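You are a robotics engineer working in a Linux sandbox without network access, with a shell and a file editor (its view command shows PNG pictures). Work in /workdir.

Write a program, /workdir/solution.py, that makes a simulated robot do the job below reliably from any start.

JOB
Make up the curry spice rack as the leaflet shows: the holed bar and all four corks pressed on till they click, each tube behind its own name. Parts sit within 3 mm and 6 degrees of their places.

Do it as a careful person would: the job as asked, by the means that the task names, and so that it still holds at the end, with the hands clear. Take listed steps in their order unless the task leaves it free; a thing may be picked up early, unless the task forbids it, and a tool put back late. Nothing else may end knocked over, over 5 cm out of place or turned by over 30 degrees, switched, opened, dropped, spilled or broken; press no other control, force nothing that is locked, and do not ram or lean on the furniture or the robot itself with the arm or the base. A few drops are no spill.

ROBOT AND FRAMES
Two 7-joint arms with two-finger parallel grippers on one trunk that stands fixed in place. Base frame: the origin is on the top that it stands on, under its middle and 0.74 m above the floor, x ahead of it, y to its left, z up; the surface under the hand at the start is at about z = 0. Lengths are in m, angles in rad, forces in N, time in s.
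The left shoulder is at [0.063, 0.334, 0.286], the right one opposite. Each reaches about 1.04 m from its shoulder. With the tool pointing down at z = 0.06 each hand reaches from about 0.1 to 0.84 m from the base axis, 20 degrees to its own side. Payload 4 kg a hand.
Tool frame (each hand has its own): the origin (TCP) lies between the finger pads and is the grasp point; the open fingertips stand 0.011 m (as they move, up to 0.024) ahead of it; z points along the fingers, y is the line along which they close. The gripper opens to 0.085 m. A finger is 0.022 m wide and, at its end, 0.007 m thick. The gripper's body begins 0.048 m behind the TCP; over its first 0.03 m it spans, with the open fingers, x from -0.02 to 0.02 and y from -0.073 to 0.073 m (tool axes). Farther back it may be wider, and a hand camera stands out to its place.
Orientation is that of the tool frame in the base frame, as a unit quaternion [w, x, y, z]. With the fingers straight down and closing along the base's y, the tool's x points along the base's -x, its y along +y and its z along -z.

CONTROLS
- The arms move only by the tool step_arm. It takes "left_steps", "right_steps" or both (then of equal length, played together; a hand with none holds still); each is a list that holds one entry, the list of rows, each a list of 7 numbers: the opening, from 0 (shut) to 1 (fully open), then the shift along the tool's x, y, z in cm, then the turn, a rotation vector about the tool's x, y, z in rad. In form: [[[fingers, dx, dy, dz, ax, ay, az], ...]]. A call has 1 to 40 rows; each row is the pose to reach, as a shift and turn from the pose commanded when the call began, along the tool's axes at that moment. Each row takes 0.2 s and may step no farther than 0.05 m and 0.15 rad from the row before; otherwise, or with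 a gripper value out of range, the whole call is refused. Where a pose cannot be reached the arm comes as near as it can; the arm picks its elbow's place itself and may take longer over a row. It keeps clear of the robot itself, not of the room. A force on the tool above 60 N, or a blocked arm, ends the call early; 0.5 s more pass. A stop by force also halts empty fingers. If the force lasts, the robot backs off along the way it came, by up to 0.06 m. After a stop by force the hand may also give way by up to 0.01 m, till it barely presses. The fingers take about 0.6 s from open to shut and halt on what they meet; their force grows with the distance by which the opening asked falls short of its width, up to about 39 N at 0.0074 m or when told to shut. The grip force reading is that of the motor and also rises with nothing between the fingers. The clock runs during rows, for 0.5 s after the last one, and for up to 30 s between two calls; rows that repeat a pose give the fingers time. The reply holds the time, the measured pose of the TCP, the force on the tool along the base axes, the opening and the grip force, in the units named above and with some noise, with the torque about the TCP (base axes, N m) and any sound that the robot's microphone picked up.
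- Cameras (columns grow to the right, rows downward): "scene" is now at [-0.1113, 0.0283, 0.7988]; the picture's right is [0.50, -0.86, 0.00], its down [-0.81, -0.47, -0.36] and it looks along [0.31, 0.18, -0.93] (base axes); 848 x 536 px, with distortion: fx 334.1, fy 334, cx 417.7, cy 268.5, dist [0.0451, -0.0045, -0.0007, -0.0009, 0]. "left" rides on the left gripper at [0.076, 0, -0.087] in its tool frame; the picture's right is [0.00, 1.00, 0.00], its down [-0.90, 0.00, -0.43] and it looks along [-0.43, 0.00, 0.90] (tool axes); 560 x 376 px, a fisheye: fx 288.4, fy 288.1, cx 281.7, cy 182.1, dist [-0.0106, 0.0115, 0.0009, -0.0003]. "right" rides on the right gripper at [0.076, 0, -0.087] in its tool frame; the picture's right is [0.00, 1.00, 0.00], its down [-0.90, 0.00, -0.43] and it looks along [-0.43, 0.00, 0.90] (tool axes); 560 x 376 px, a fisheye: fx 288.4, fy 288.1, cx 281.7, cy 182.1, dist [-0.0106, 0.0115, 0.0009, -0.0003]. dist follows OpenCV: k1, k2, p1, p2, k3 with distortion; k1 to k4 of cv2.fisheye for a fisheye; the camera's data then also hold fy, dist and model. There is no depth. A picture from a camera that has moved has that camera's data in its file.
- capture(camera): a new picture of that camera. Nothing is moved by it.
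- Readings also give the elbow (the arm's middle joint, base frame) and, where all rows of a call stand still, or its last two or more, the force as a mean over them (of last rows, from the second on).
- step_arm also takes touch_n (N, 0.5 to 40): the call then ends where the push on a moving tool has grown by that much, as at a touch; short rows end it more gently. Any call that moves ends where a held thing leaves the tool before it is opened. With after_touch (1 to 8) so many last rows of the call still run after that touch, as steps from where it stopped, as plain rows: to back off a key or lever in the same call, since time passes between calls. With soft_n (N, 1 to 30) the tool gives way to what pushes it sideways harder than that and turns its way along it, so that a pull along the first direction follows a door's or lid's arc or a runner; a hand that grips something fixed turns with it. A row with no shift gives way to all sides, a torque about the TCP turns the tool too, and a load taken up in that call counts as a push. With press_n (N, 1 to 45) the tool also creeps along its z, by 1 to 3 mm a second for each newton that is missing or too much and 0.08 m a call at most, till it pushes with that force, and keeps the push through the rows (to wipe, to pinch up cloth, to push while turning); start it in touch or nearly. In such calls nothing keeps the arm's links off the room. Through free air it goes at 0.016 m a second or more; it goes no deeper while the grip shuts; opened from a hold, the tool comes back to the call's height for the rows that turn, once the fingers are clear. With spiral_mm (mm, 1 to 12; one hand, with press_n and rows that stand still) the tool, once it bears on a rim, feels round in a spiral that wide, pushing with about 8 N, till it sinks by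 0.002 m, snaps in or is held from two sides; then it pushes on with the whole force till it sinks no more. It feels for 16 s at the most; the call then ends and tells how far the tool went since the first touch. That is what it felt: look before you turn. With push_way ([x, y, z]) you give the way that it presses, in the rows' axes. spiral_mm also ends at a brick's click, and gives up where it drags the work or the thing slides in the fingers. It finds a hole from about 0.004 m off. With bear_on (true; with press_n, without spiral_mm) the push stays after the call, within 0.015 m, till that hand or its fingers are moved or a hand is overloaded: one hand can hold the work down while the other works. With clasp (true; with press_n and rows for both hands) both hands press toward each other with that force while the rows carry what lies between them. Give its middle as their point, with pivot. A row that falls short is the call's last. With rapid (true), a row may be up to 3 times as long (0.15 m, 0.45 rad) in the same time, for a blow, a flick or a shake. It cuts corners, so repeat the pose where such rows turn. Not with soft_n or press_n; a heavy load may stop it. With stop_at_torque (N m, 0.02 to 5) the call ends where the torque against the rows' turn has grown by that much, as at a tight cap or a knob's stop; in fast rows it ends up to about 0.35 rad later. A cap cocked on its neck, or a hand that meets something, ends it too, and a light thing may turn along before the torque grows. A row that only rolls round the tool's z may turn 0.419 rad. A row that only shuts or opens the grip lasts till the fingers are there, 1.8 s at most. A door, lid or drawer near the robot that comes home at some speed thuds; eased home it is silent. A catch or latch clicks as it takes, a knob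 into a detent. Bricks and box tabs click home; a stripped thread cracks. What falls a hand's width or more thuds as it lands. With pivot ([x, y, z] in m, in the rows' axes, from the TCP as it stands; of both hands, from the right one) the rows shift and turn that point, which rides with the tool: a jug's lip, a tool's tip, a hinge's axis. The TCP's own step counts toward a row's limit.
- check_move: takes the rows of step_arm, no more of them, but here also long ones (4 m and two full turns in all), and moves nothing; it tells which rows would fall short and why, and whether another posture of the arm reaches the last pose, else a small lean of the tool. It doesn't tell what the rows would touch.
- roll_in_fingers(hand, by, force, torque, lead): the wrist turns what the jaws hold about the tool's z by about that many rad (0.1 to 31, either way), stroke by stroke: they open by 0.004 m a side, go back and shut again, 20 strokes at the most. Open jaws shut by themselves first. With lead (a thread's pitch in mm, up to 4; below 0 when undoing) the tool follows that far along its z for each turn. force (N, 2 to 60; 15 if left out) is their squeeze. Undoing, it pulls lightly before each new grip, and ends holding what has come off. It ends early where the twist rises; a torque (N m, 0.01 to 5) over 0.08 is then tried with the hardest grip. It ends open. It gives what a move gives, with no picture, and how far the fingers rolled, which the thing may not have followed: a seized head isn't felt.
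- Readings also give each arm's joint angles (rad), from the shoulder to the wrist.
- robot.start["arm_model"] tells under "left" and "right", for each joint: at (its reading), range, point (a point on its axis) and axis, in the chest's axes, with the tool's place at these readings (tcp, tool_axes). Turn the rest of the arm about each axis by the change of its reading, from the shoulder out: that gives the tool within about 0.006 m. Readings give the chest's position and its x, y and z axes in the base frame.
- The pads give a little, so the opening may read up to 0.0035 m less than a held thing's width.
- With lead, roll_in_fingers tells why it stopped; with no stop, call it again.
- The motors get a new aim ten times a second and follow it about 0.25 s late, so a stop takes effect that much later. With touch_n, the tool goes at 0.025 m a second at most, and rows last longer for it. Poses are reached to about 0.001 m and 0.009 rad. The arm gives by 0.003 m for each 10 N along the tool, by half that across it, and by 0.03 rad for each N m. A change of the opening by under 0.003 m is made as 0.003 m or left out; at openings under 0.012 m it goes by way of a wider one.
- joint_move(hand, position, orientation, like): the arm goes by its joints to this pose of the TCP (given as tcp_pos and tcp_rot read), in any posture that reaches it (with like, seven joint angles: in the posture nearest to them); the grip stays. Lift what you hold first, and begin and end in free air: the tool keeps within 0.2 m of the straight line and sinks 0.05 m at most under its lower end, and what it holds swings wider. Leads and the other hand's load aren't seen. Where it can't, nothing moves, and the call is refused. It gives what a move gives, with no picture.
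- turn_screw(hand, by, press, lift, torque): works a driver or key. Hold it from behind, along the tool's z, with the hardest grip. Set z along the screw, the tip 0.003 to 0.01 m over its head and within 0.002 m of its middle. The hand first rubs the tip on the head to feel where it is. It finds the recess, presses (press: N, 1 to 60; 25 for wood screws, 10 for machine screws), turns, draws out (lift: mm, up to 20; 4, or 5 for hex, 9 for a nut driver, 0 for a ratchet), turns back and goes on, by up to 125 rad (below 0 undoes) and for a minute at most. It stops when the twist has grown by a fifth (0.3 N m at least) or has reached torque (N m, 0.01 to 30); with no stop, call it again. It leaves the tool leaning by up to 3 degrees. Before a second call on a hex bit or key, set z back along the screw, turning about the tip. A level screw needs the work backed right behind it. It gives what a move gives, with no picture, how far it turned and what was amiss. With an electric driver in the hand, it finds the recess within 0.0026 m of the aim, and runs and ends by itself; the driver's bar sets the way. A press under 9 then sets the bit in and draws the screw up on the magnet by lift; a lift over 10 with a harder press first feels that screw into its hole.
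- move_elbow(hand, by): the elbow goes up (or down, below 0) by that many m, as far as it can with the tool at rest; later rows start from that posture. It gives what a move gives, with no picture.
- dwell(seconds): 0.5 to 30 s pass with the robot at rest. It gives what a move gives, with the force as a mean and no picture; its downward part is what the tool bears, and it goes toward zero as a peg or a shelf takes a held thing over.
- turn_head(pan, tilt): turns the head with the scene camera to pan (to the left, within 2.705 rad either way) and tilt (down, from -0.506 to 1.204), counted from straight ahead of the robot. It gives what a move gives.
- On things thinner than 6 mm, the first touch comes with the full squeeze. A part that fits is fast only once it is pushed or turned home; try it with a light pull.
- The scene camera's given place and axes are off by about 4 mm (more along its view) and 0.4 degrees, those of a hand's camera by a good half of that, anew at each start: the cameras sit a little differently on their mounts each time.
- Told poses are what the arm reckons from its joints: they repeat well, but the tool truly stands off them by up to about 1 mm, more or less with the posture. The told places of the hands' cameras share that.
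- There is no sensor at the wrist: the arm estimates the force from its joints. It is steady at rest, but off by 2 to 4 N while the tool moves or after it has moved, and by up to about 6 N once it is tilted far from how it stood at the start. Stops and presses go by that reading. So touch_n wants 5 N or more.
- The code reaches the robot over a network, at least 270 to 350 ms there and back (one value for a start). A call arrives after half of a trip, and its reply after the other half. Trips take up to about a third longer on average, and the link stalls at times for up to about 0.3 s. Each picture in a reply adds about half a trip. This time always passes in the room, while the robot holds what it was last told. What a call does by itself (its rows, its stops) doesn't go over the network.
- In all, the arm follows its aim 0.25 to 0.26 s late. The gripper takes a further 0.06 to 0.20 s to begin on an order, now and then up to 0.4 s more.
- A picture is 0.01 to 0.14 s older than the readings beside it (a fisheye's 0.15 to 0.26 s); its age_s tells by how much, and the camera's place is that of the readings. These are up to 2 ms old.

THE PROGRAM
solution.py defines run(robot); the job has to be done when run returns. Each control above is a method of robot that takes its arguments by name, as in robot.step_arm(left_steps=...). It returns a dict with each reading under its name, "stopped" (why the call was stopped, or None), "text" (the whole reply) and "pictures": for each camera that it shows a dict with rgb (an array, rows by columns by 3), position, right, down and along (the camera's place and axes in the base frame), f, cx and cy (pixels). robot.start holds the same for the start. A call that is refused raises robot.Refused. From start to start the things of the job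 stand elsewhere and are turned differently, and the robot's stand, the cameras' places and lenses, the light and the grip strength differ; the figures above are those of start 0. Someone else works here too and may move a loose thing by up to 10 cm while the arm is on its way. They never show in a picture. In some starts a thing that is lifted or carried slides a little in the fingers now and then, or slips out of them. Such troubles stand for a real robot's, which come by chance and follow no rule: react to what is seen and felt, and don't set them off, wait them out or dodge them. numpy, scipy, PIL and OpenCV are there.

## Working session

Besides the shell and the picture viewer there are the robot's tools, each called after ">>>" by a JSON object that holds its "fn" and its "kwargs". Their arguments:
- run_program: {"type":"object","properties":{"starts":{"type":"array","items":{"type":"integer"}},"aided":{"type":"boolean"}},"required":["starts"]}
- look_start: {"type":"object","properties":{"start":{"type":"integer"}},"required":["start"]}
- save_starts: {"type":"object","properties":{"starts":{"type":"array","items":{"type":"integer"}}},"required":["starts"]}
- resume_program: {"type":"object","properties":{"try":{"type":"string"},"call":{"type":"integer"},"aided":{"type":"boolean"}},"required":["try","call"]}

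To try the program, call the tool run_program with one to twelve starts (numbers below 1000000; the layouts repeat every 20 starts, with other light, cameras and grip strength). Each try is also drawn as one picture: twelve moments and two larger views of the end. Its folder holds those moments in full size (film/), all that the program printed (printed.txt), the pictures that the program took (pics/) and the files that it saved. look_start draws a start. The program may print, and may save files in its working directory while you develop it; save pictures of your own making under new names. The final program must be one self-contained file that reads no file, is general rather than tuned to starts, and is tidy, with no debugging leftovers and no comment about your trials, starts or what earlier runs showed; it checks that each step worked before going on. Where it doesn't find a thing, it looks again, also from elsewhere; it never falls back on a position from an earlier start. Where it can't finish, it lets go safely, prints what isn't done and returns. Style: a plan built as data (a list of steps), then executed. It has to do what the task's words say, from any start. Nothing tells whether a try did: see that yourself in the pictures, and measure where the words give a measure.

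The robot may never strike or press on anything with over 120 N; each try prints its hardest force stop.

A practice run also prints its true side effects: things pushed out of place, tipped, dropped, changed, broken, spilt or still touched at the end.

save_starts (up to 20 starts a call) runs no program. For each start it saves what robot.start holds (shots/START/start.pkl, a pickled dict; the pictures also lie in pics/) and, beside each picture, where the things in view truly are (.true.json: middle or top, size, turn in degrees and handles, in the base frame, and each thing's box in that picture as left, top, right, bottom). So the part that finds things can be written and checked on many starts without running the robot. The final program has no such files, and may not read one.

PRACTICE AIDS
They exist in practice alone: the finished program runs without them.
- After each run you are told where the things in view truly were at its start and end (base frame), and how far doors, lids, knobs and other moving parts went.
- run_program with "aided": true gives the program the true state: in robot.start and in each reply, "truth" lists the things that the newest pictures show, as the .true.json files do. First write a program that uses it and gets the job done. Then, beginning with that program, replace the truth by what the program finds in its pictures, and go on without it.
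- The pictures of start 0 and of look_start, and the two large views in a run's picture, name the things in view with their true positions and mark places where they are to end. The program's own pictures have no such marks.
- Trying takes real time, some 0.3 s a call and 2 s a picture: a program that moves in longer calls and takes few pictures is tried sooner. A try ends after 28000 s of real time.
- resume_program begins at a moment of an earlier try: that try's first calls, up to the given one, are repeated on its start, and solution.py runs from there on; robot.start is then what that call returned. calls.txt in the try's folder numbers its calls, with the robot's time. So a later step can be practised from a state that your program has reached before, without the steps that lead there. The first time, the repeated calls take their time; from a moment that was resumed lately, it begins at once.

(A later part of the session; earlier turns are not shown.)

View /tmp/m0.png

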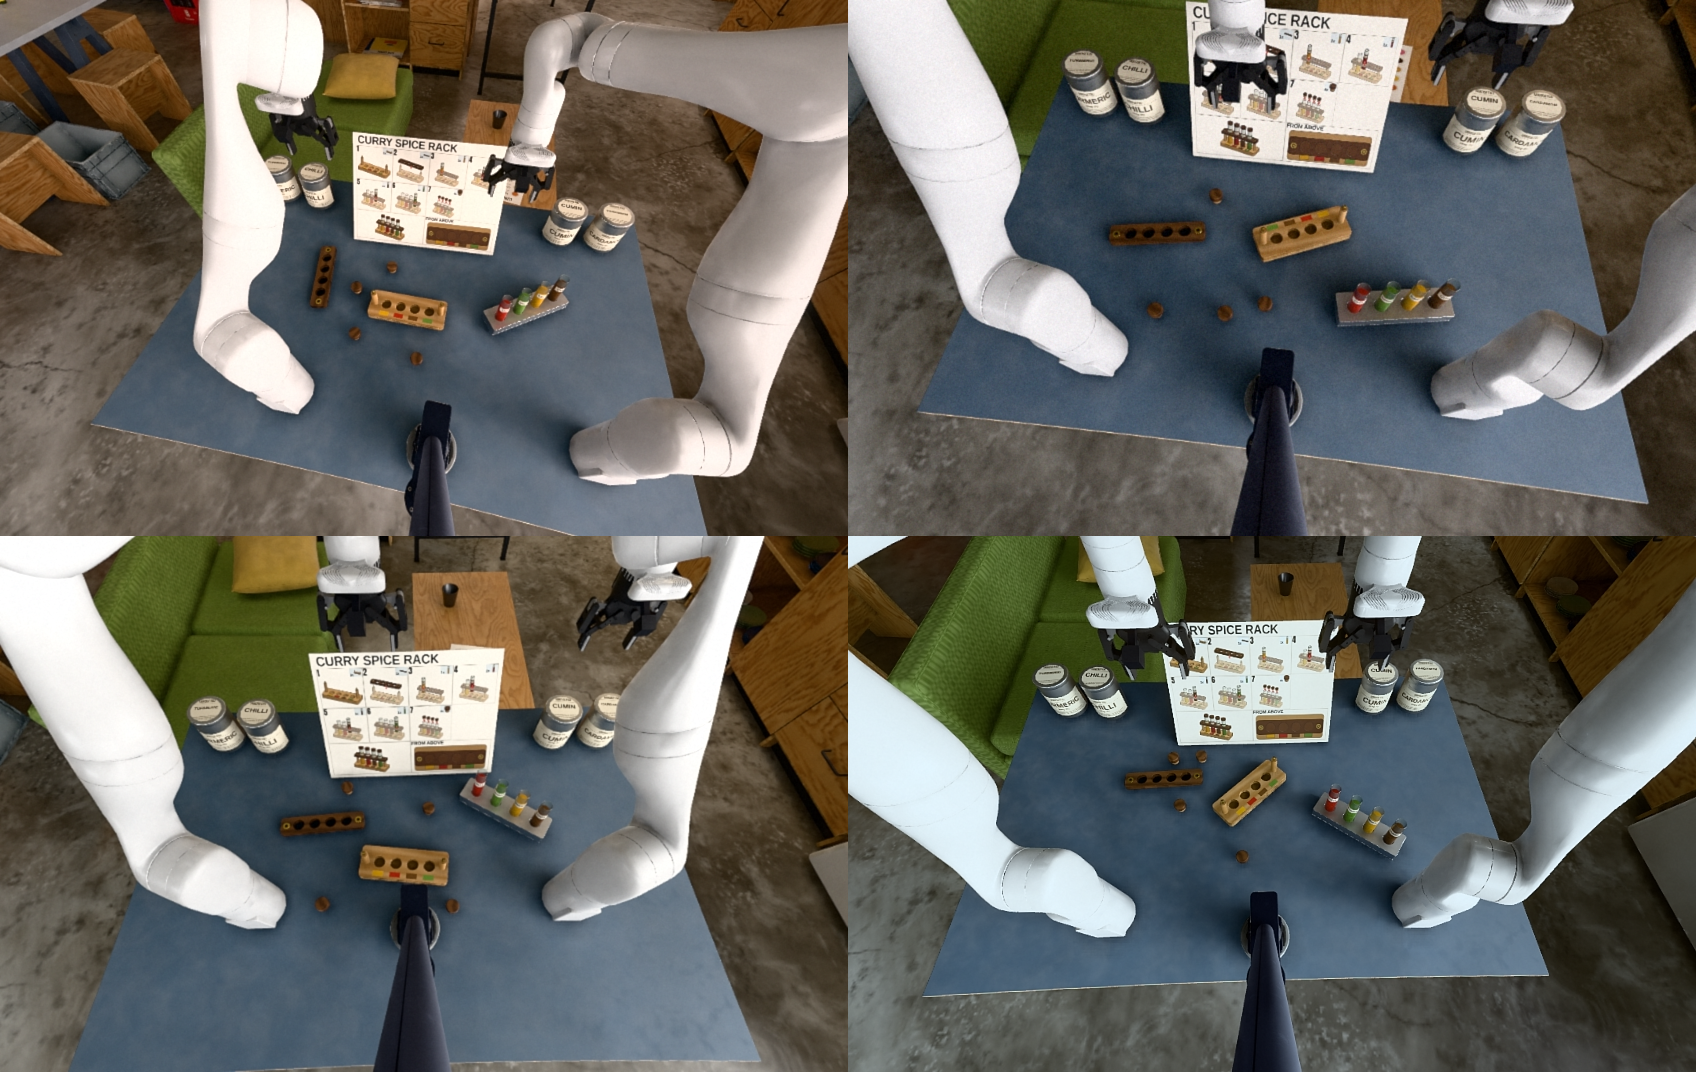

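View /tmp/m1.png

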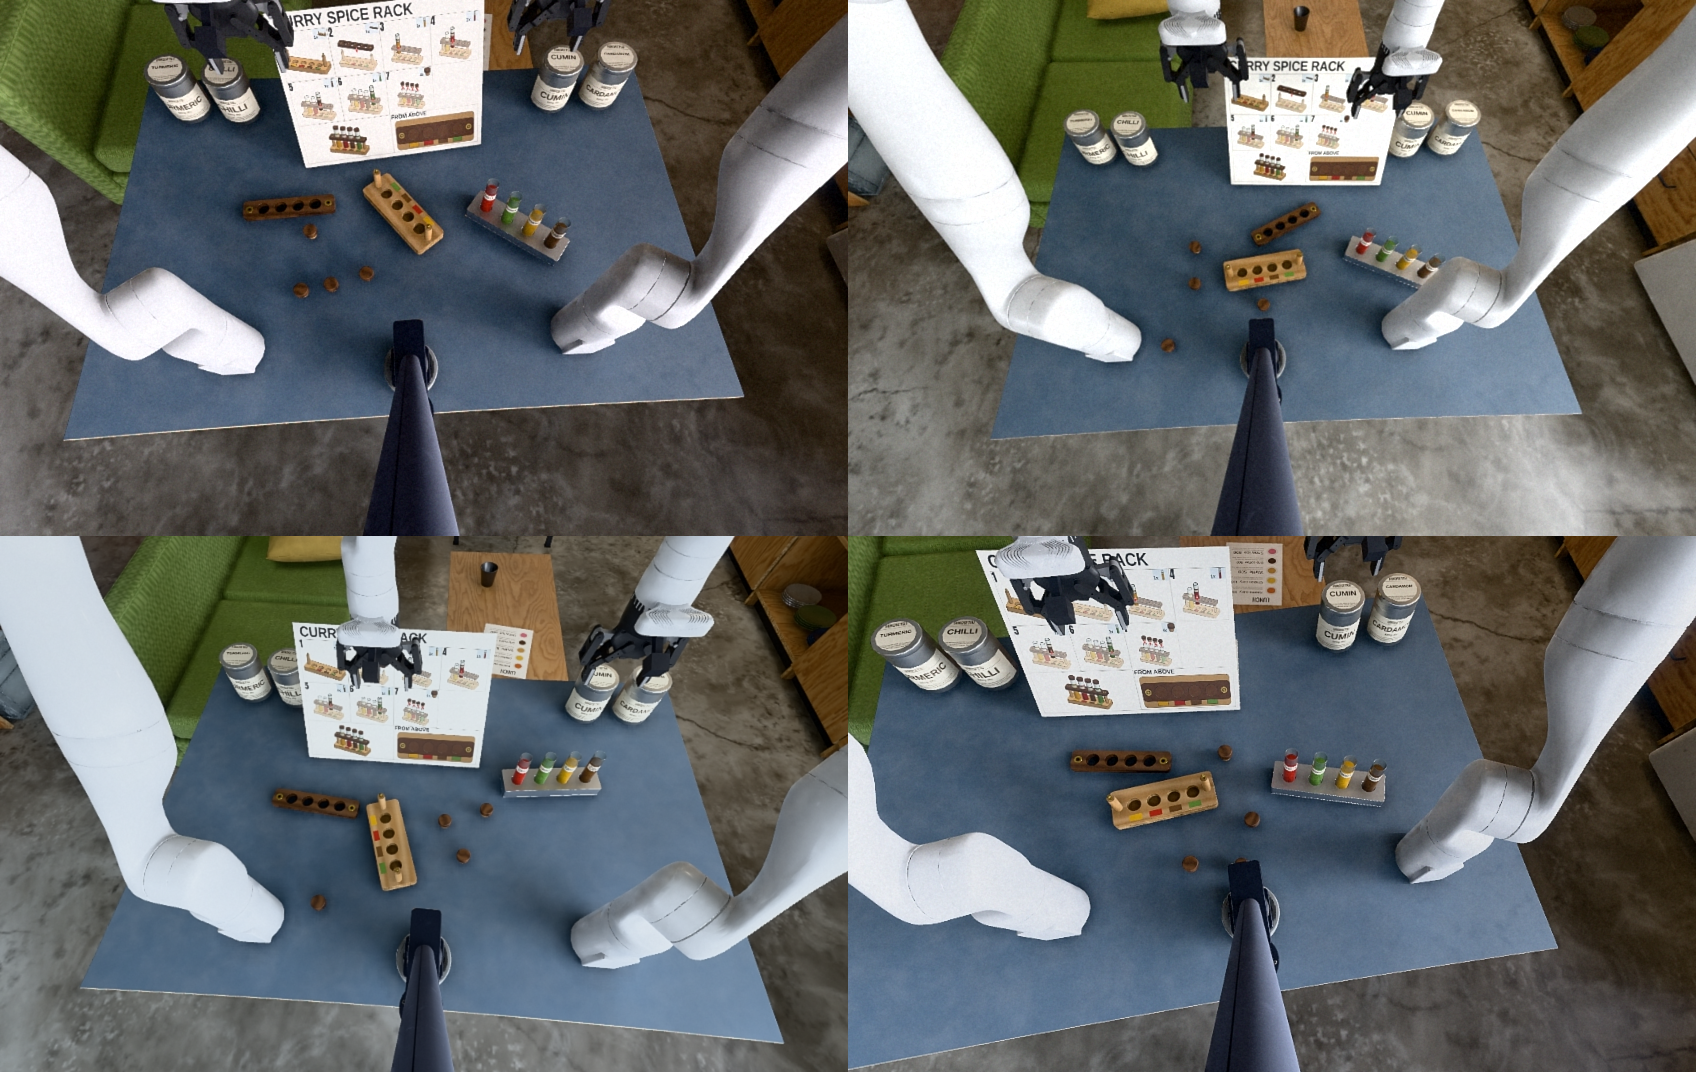

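```bash
mkdir -p /workdir/dev && cd /workdir && cat > dev/base.py <<'E'
import numpy as np, cv2, pickle
from scipy.spatial.transform import Rotation as Rot
def q2R(q): return Rot.from_quat([q[1],q[2],q[3],q[0]]).as_matrix()
def R2q(R):
    x,y,z,w=Rot.from_matrix(R).as_quat(); return [float(w),float(x),float(y),float(z)]
def down(yaw,pitch=0.):
    # pitch>0: fingers lean forward (away from camera side)
    return Rot.from_euler('z',yaw).as_matrix()@Rot.from_euler('y',-pitch).as_matrix()@np.diag([-1.,1,-1])
class Arm:
    def __init__(s,robot,name):
        s.r=robot;s.n=name;s.grip=1.0;s.take(robot.start)
    def take(s,o):
        s.o=o;s.p=np.array(o[s.n+'_tcp_pos']);s.R=q2R(o[s.n+'_tcp_rot']);s.f=np.array(o[s.n+'_ft_force']);s.w=o[s.n+'_gripper_width'];s.q=o[s.n+'_joint angles'];s.m=np.array(o[s.n+'_moment'])
    def rows(s,p,R=None,step=.04,turn=.13):
        R=s.R if R is None else R
        d=s.R.T@(np.array(p)-s.p);rv=Rot.from_matrix(s.R.T@R).as_rotvec()
        n=max(1,int(np.ceil(max(np.linalg.norm(d)/step,np.linalg.norm(rv)/turn))))
        return [[s.grip]+list(map(float,d*100*k/n))+list(map(float,rv*k/n)) for k in range(1,n+1)]
    def go(s,p,R=None,step=.04,turn=.13,hold=0,**kw):
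        rows=s.rows(p,R,step,turn); rows+=rows[-1:]*hold
        o=s.r.step_arm(**{s.n+'_steps':[rows]},**kw);s.take(o)
        print(s.n,'go',np.round(p,4),'->',s.p,'f',s.f,'w',s.w,o['stopped'],o['time_s'],[l for l in o['text'].split('\n') if 'sound' in l.lower() or 'click' in l])
        return o
    def fingers(s,w,n=1,**kw):
        s.grip=float(np.clip(w/.085,0,1))
        o=s.r.step_arm(**{s.n+'_steps':[[[s.grip,0,0,0,0,0,0]]*n]},**kw);s.take(o)
        print(s.n,'fingers',w,'->',s.p,'f',s.f,'w',s.w,o[s.n+'_gripper_force'],o['stopped'],o['time_s'],[l for l in o['text'].split('\n') if 'sound' in l.lower() or 'click' in l])
        return o
    def look(s,target,dist,yaw,pitch,name):
        R=down(yaw,pitch);al=R@np.array([-.43,0,.903])
        c=np.array(target)-al*dist;p=c-R@np.array([.076,0,-.087])
        s.go(p,R,hold=1);return s.snap(name)
    def snap(s,name):
        o=s.r.capture(camera=s.n);pickle.dump(o,open(name+'.pkl','wb'));return o
E
cat dev/base.py > solution.py; cat >> solution.py <<'E'
def run(robot):
    L=Arm(robot,'left');Rr=Arm(robot,'right')
    print(robot.start['truth'])
    o=L.go([.40,.3,.30]); print(o['text']); print(o.keys(), o['pictures'].keys())
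    Rr.go([.40,-.3,.30])
    for i,(y,x,z) in enumerate([(.22,.63,.20),(.12,.63,.20),(.02,.63,.20),(.02,.58,.11),(.12,.58,.11),(.22,.58,.11),(.2,.545,.045),(.03,.55,.045)]):
        o=L.look([x,y,z],.185,0.05,.5,f'leaf{i}')
    print(o['text'])
    L.go([.35,.1,.25],down(0))
    L.look([.307,.115,.02],.25,0,0,'rack0')
    L.look([.307,.115,.02],.22,0,-.44,'rack1')
    L.look([.307,.115,.04],.22,0,.6,'rack2')
    L.go([.35,.3,.25],down(0))
    L.look([.37,.369,.01],.2,-1.38,0,'bar0')
    L.look([.37,.369,.01],.17,-1.38,.5,'bar1')
    L.go([.3,.3,.2],down(0))
    L.look([.343,.265,.013],.16,0,.75,'cork0')
    L.look([.343,.265,.013],.16,0,0,'cork1')
    L.go([.3,.3,.3],down(0))
    Rr.look([.367,-.187,.06],.27,.57,0,'tubes0')
    Rr.look([.367,-.187,.06],.2,.57,.7,'tubes1')
    Rr.go([.3,-.3,.3],down(0))
E
```

```text
(no output)
```

>>> {"fn": "run_program", "kwargs": {"starts": [2], "aided": true}}

```text
start 2: the program ran to its end; ended at 61 s after 41 calls; force stops 0; side effects: none; picture: runs/003_start2/film.png
truly, at the start (base frame, m): spice rack middle [0.307, 0.115, 0.04], turned -90.0 degrees; turmeric tube middle [0.381, -0.208, 0.063], turned -57.0 degrees; chilli tube middle [0.325, -0.121, 0.063], turned -57.0 degrees; cumin tube middle [0.409, -0.252, 0.063], turned -57.0 degrees; cardamom tube middle [0.353, -0.165, 0.063], turned -57.0 degrees; holed bar middle [0.37, 0.369, 0.006], turned 11.0 degrees; cork stopper middle [0.18, 0.066, 0.013], turned 61.0 degrees; cork stopper middle [0.343, 0.265, 0.013], turned -104.0 degrees; cork stopper middle [0.213, 0.229, 0.013], turned -169.0 degrees; cork stopper middle [0.428, 0.186, 0.013], turned -40.0 degrees; chilli storage tin middle [0.654, 0.48, 0.06], turned -94.0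 degrees; leaflet middle [0.622, 0.121, 0.133], turned -87.0 degrees; cumin storage tin middle [0.651, -0.28, 0.06], turned -96.0 degrees; filling block middle [0.367, -0.187, 0.015], turned -57.0 degrees; turmeric storage tin middle [0.663, 0.6, 0.06], turned -85.0 degrees; cardamom storage tin middle [0.652, -0.4, 0.06], turned -96.0 degrees
truly, at the end (base frame, m): spice rack middle [0.307, 0.115, 0.04], turned -90.0 degrees; turmeric tube middle [0.381, -0.208, 0.063], turned -57.0 degrees; chilli tube middle [0.325, -0.121, 0.063], turned -57.0 degrees; cumin tube middle [0.409, -0.252, 0.063], turned -57.0 degrees; cardamom tube middle [0.353, -0.165, 0.063], turned -57.0 degrees; holed bar middle [0.37, 0.369, 0.006], turned 11.0 degrees; cork stopper middle [0.18, 0.066, 0.013], turned 61.0 degrees; cork stopper middle [0.343, 0.265, 0.013], turned -104.0 degrees; cork stopper middle [0.213, 0.229, 0.013], turned -169.0 degrees; cork stopper middle [0.428, 0.186, 0.013], turned -40.0 degrees; filling block middle [0.367, -0.187, 0.015], turned -57.0 degrees; leaflet middle [0.622, 0.121, 0.133], turned -87.0 degrees; cumin storage tin middle [0.651, -0.28, 0.06], turned -96.0 degrees; cardamom storage tin middle [0.652, -0.4, 0.06], turned -96.0 degrees
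right_tcp_rot', 'right_ft_force', 'right_moment', 'right_gripper_width', 'right_gripper_force', 'right_joint angles', 'right_elbow', "left joints allow a turn about the tool's z of", 'chest position', 'chest axes', 'head pan, tilt', 'truth', 'pictures']) dict_keys([])
right go [ 0.4 -0.3  0.3] -> [ 0.3995 -0.3003  0.3004] f [ 1.7  1.4 -0.3] w 0.0852 None 4.2 []
left go [0.5886 0.2179 0.2686] -> [0.5891 0.2178 0.2685] f [-0.3 -1.2  1.1] w 0.0852 None 6.4 []
left go [0.5886 0.1179 0.2686] -> [0.5884 0.1175 0.2689] f [-0.4 -0.6 -1. ] w 0.0852 None 8.8 []
left go [0.5886 0.0179 0.2686] -> [0.5878 0.018  0.2683] f [-1.  -1.4 -0.2] w 0.0852 None 11.1 []
left go [0.5386 0.0179 0.1786] -> [0.5384 0.0186 0.1784] f [-0.5 -2.3  1.6] w 0.0852 None 13.4 []
left go [0.5386 0.1179 0.1786] -> [0.5387 0.1174 0.1786] f [ 0.  -2.6 -0.9] w 0.0852 None 15.7 []
left go [0.5386 0.2179 0.1786] -> [0.5387 0.2191 0.1788] f [ 0.  -2.8  0.1] w 0.0852 None 18.0 []
left go [0.5036 0.1979 0.1136] -> [0.5028 0.1979 0.1135] f [ 2.2 -2.1  1.4] w 0.0852 None 20.1 []
left go [0.5086 0.0279 0.1136] -> [0.5084 0.0264 0.113 ] f [-1.4 -0.3  1.4] w 0.0852 None 22.9 []
taken
left go [0.35 0.1  0.25] -> [0.3508 0.102  0.2503] f [ 0.9 -0.7 -0.7] w 0.0852 None 25.7 []
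left go [0.2755 0.115  0.1588] -> [0.2759 0.1148 0.1583] f [-0.2 -2.8  0.4] w 0.0852 None 27.4 []
left go [0.3377 0.115  0.1289] -> [0.337  0.1143 0.129 ] f [ 0.5 -3.5  0.9] w 0.0852 None 29.9 []
left go [0.2286 0.115  0.1217] -> [0.247  0.1157 0.123 ] f [ 0.  -1.1  2.1] w 0.0852 None 33.3 []
left go [0.35 0.3  0.25] -> [0.3506 0.2998 0.2497] f [ 1.  -2.2 -0.4] w 0.0852 None 36.3 []
left go [0.3681 0.3788 0.1036] -> [0.3665 0.3788 0.1037] f [-0.2 -2.1  0. ] w 0.0852 None 39.6 []
left go [0.3644 0.3978 0.0698] -> [0.3654 0.3979 0.0692] f [-0.6 -1.6  1.6] w 0.0852 None 42.2 []
left go [0.3 0.3 0.2] -> [0.2992 0.3004 0.2012] f [ 0.4 -2.5 -0.9] w 0.0852 None 46.9 []
left go [0.3091 0.265  0.06  ] -> [0.302  0.2902 0.1606] f [ 0.6 -1.3 -0.1] w 0.0852 None 48.2 []
left go [0.3502 0.265  0.0705] -> [0.3501 0.2662 0.0699] f [ 1.6 -0.2 -0.9] w 0.0852 None 50.4 []
left go [0.3 0.3 0.3] -> [0.2995 0.2998 0.3003] f [-0.1 -3.3 -0.6] w 0.0852 None 53.1 []
right go [ 0.3332 -0.2086  0.2168] -> [ 0.3333 -0.2086  0.2165] f [ 1.5  0.3 -0.4] w 0.0852 None 55.2 []
right go [ 0.3098 -0.2237  0.1251] -> [ 0.3198 -0.2172  0.1647] f [0.6 0.4 0.4] w 0.0852 None 57.7 []
right go [ 0.3 -0.3  0.3] -> [ 0.3    -0.2985  0.3007] f [1.7 0.5 0.4] w 0.0852 None 61.0 []
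```

```bash
cd /workdir/runs/003_start2 && ls . pics; sed -n 2,60p printed.txt | cut -c1-400; cat calls.txt | head -50 | cut -c1-200
cat > /workdir/dev/mont.py <<'E'
import pickle,cv2,numpy as np,sys
def mont(ims,cols,out,s=1.5):
    ims=[cv2.resize(i,None,fx=s,fy=s,interpolation=cv2.INTER_CUBIC) for i in ims]
    while len(ims)%cols: ims.append(ims[0]*0)
    cv2.imwrite(out,np.vstack([np.hstack(ims[i:i+cols]) for i in range(0,len(ims),cols)])[:,:,::-1])
def pic(f): return list(pickle.load(open(f,'rb'))['pictures'].values())[0]
E
PYTHONPATH=/workdir/dev python3 - <<'E'
from mont import *
import glob
d=glob.glob('**/leaf0.pkl',recursive=True)[0][:-9]
mont([pic(d+f'leaf{i}.pkl')['rgb'][::-1,::-1] for i in (0,2,5,3,6,7)],2,'/tmp/a.png',1.6)
mont([pic(d+f'{i}.pkl')['rgb'][::-1,::-1] for i in 'rack0 rack1 rack2 bar0 bar1 cork1'.split()],2,'/tmp/b.png',1.6)
mont([pic(d+f'{i}.pkl')['rgb'][::-1,::-1] for i in 'cork0 tubes0 tubes1'.split()],2,'/tmp/c.png',1.6)
E
```

```text
.:
bar0.pkl
bar1.pkl
calls.txt
cork0.pkl
cork1.pkl
film
film.png
leaf0.pkl
leaf1.pkl
leaf2.pkl
leaf3.pkl
leaf4.pkl
leaf5.pkl
leaf6.pkl
leaf7.pkl
pics
printed.txt
rack0.pkl
rack1.pkl
rack2.pkl
solution.py
tubes0.pkl
tubes1.pkl

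pics:
000_left.json
000_left.png
000_right.json
000_right.png
000_scene.json
000_scene.png
005_left.json
005_left.png
007_left.json
007_left.png
009_left.json
009_left.png
012_left.json
012_left.png
014_left.json
014_left.png
017_left.json
017_left.png
019_left.json
019_left.png
021_left.json
021_left.png
025_left.json
025_left.png
028_left.json
028_left.png
030_left.json
030_left.png
034_left.json
034_left.png
037_left.json
037_left.png
041_left.json
041_left.png
043_left.json
043_left.png
047_right.json
047_right.png
049_right.json
049_right.png
left go [0.4 0.3 0.3] -> [0.3992 0.3001 0.2999] f [ 0.8 -1.7  0. ] w 0.0852 None 1.7 []
time_s: 1.7
left_tcp_pos: [0.3992, 0.3001, 0.2999]
left_tcp_rot: [0.002, 0.001, 1.0, 0.001]
left_ft_force: [0.8, -1.7, 0.0]
left_moment: [0.29, 0.21, -0.08]
left_gripper_width: 0.0852
left_gripper_force: 0.0
left_joint angles: [1.011, 0.124, 1.051, 1.808, -0.112, 1.269, -3.07]
left_elbow: [0.0978, 0.2861, 0.703]
right_tcp_pos: [0.5357, -0.0915, 0.2466]
right_tcp_rot: [0.001, 0.0, 1.0, 0.0]
right_ft_force: [0.1, 0.0, 0.0]
right_moment: [0.0, 0.01, 0.0]
right_gripper_width: 0.0852
right_gripper_force: 0.2
right_joint angles: [0.161, 0.642, -0.569, 1.248, 0.339, 1.344, 2.428]
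right_elbow: [0.3071, -0.2971, 0.6249]
left joints allow a turn about the tool's z of: [6.109, 0.0]
chest position: [0.0001, 0.0001, 0.2858]
chest axes: [[1.0, 0.0, 0.0], [0.0, 1.0, 0.0], [0.0, 0.0, 1.0]]
head pan, tilt: [0.194, 0.976]
dict_keys(['stopped', 'text', 'time_s', 'left_tcp_pos', 'left_tcp_rot', 'left_ft_force', 'left_moment', 'left_gripper_width', 'left_gripper_force', 'left_joint angles', 'left_elbow', 'right_tcp_pos', 'right_tcp_rot', 'right_ft_force', 'right_moment', 'right_gripper_width', 'right_gripper_force', 'right_joint angles', 'right_elbow', "left joints allow a turn about the tool's z of", 'chest position'
right go [ 0.4 -0.3  0.3] -> [ 0.3995 -0.3003  0.3004] f [ 1.7  1.4 -0.3] w 0.0852 None 4.2 []
left go [0.5886 0.2179 0.2686] -> [0.5891 0.2178 0.2685] f [-0.3 -1.2  1.1] w 0.0852 None 6.4 []
left go [0.5886 0.1179 0.2686] -> [0.5884 0.1175 0.2689] f [-0.4 -0.6 -1. ] w 0.0852 None 8.8 []
left go [0.5886 0.0179 0.2686] -> [0.5878 0.018  0.2683] f [-1.  -1.4 -0.2] w 0.0852 None 11.1 []
left go [0.5386 0.0179 0.1786] -> [0.5384 0.0186 0.1784] f [-0.5 -2.3  1.6] w 0.0852 None 13.4 []
left go [0.5386 0.1179 0.1786] -> [0.5387 0.1174 0.1786] f [ 0.  -2.6 -0.9] w 0.0852 None 15.7 []
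left go [0.5386 0.2179 0.1786] -> [0.5387 0.2191 0.1788] f [ 0.  -2.8  0.1] w 0.0852 None 18.0 []
left go [0.5036 0.1979 0.1136] -> [0.5028 0.1979 0.1135] f [ 2.2 -2.1  1.4] w 0.0852 None 20.1 []
left go [0.5086 0.0279 0.1136] -> [0.5084 0.0264 0.113 ] f [-1.4 -0.3  1.4] w 0.0852 None 22.9 []
taken
left go [0.35 0.1  0.25] -> [0.3508 0.102  0.2503] f [ 0.9 -0.7 -0.7] w 0.0852 None 25.7 []
left go [0.2755 0.115  0.1588] -> [0.2759 0.1148 0.1583] f [-0.2 -2.8  0.4] w 0.0852 None 27.4 []
left go [0.3377 0.115  0.1289] -> [0.337  0.1143 0.129 ] f [ 0.5 -3.5  0.9] w 0.0852 None 29.9 []
left go [0.2286 0.115  0.1217] -> [0.247  0.1157 0.123 ] f [ 0.  -1.1  2.1] w 0.0852 None 33.3 []
left go [0.35 0.3  0.25] -> [0.3506 0.2998 0.2497] f [ 1.  -2.2 -0.4] w 0.0852 None 36.3 []
left go [0.3681 0.3788 0.1036] -> [0.3665 0.3788 0.1037] f [-0.2 -2.1  0. ] w 0.0852 None 39.6 []
left go [0.3644 0.3978 0.0698] -> [0.3654 0.3979 0.0692] f [-0.6 -1.6  1.6] w 0.0852 None 42.2 []
left go [0.3 0.3 0.2] -> [0.2992 0.3004 0.2012] f [ 0.4 -2.5 -0.9] w 0.0852 None 46.9 []
left go [0.3091 0.265  0.06  ] -> [0.302  0.2902 0.1606] f [ 0.6 -1.3 -0.1] w 0.0852 None 48.2 []
left go [0.3502 0.265  0.0705] -> [0.3501 0.2662 0.0699] f [ 1.6 -0.2 -0.9] w 0.0852 None 50.4 []
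left go [0.3 0.3 0.3] -> [0.2995 0.2998 0.3003] f [-0.1 -3.3 -0.6] w 0.0852 None 53.1 []
right go [ 0.3332 -0.2086  0.2168] -> [ 0.3333 -0.2086  0.2165] f [ 1.5  0.3 -0.4] w 0.0852 None 55.2 []
right go [ 0.3098 -0.2237  0.1251] -> [ 0.3198 -0.2172  0.1647] f [0.6 0.4 0.4] w 0.0852 None 57.7 []
right go [ 0.3 -0.3  0.3] -> [ 0.3    -0.2985  0.3007] f [1.7 0.5 0.4] w 0.0852 None 61.0 []
1 1.7 s step_arm
2 4.2 s step_arm
3 6.4 s step_arm
4 6.8 s capture
5 8.8 s step_arm
6 9.2 s capture
7 11.1 s step_arm
8 11.4 s capture
9 13.4 s step_arm
10 13.7 s capture
11 15.7 s step_arm
12 16.1 s capture
13 18.0 s step_arm
14 18.4 s capture
15 20.1 s step_arm
16 20.5 s capture
17 22.9 s step_arm
18 23.3 s capture
19 25.7 s step_arm
20 27.4 s step_arm
21 27.8 s capture
22 29.9 s step_arm
23 30.2 s capture
24 33.3 s step_arm
25 33.7 s capture
26 36.3 s step_arm
27 39.6 s step_arm
28 40.0 s capture
29 42.2 s step_arm
30 42.6 s capture
31 46.9 s step_arm
32 48.2 s step_arm
33 48.6 s capture
34 50.4 s step_arm
35 50.9 s capture
36 53.1 s step_arm
37 55.2 s step_arm
38 55.6 s capture
39 57.7 s step_arm
40 58.3 s capture
41 61.0 s step_armTraceback (most recent call last):
  File "<stdin>", line 1, in <module>
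  File "/workdir/dev/mont.py", line 1, in <module>
    import pickle,cv2,numpy as np,sys
ModuleNotFoundError: No module named 'cv2'
```

View /tmp/a.png

```text
The path /tmp/a.png does not exist. Please provide a valid path.
```

View /tmp/b.png

```text
The path /tmp/b.png does not exist. Please provide a valid path.
```

View /tmp/c.png

```text
The path /tmp/c.png does not exist. Please provide a valid path.
```

```bash
cd /workdir/runs/003_start2 && echo $PYTHONPATH; python3 - <<'E'
import sys; sys.path.append('/workdir/dev')
from mont import *
d=''
mont([pic(d+f'leaf{i}.pkl')['rgb'][::-1,::-1] for i in (0,2,5,3,6,7)],2,'/tmp/a.png',1.6)
mont([pic(d+f'{i}.pkl')['rgb'][::-1,::-1] for i in 'rack0 rack1 rack2 bar0 bar1 cork1'.split()],2,'/tmp/b.png',1.6)
mont([pic(d+f'{i}.pkl')['rgb'][::-1,::-1] for i in 'cork0 tubes0 tubes1'.split()],2,'/tmp/c.png',1.6)
E
```

```text
(no output)
```

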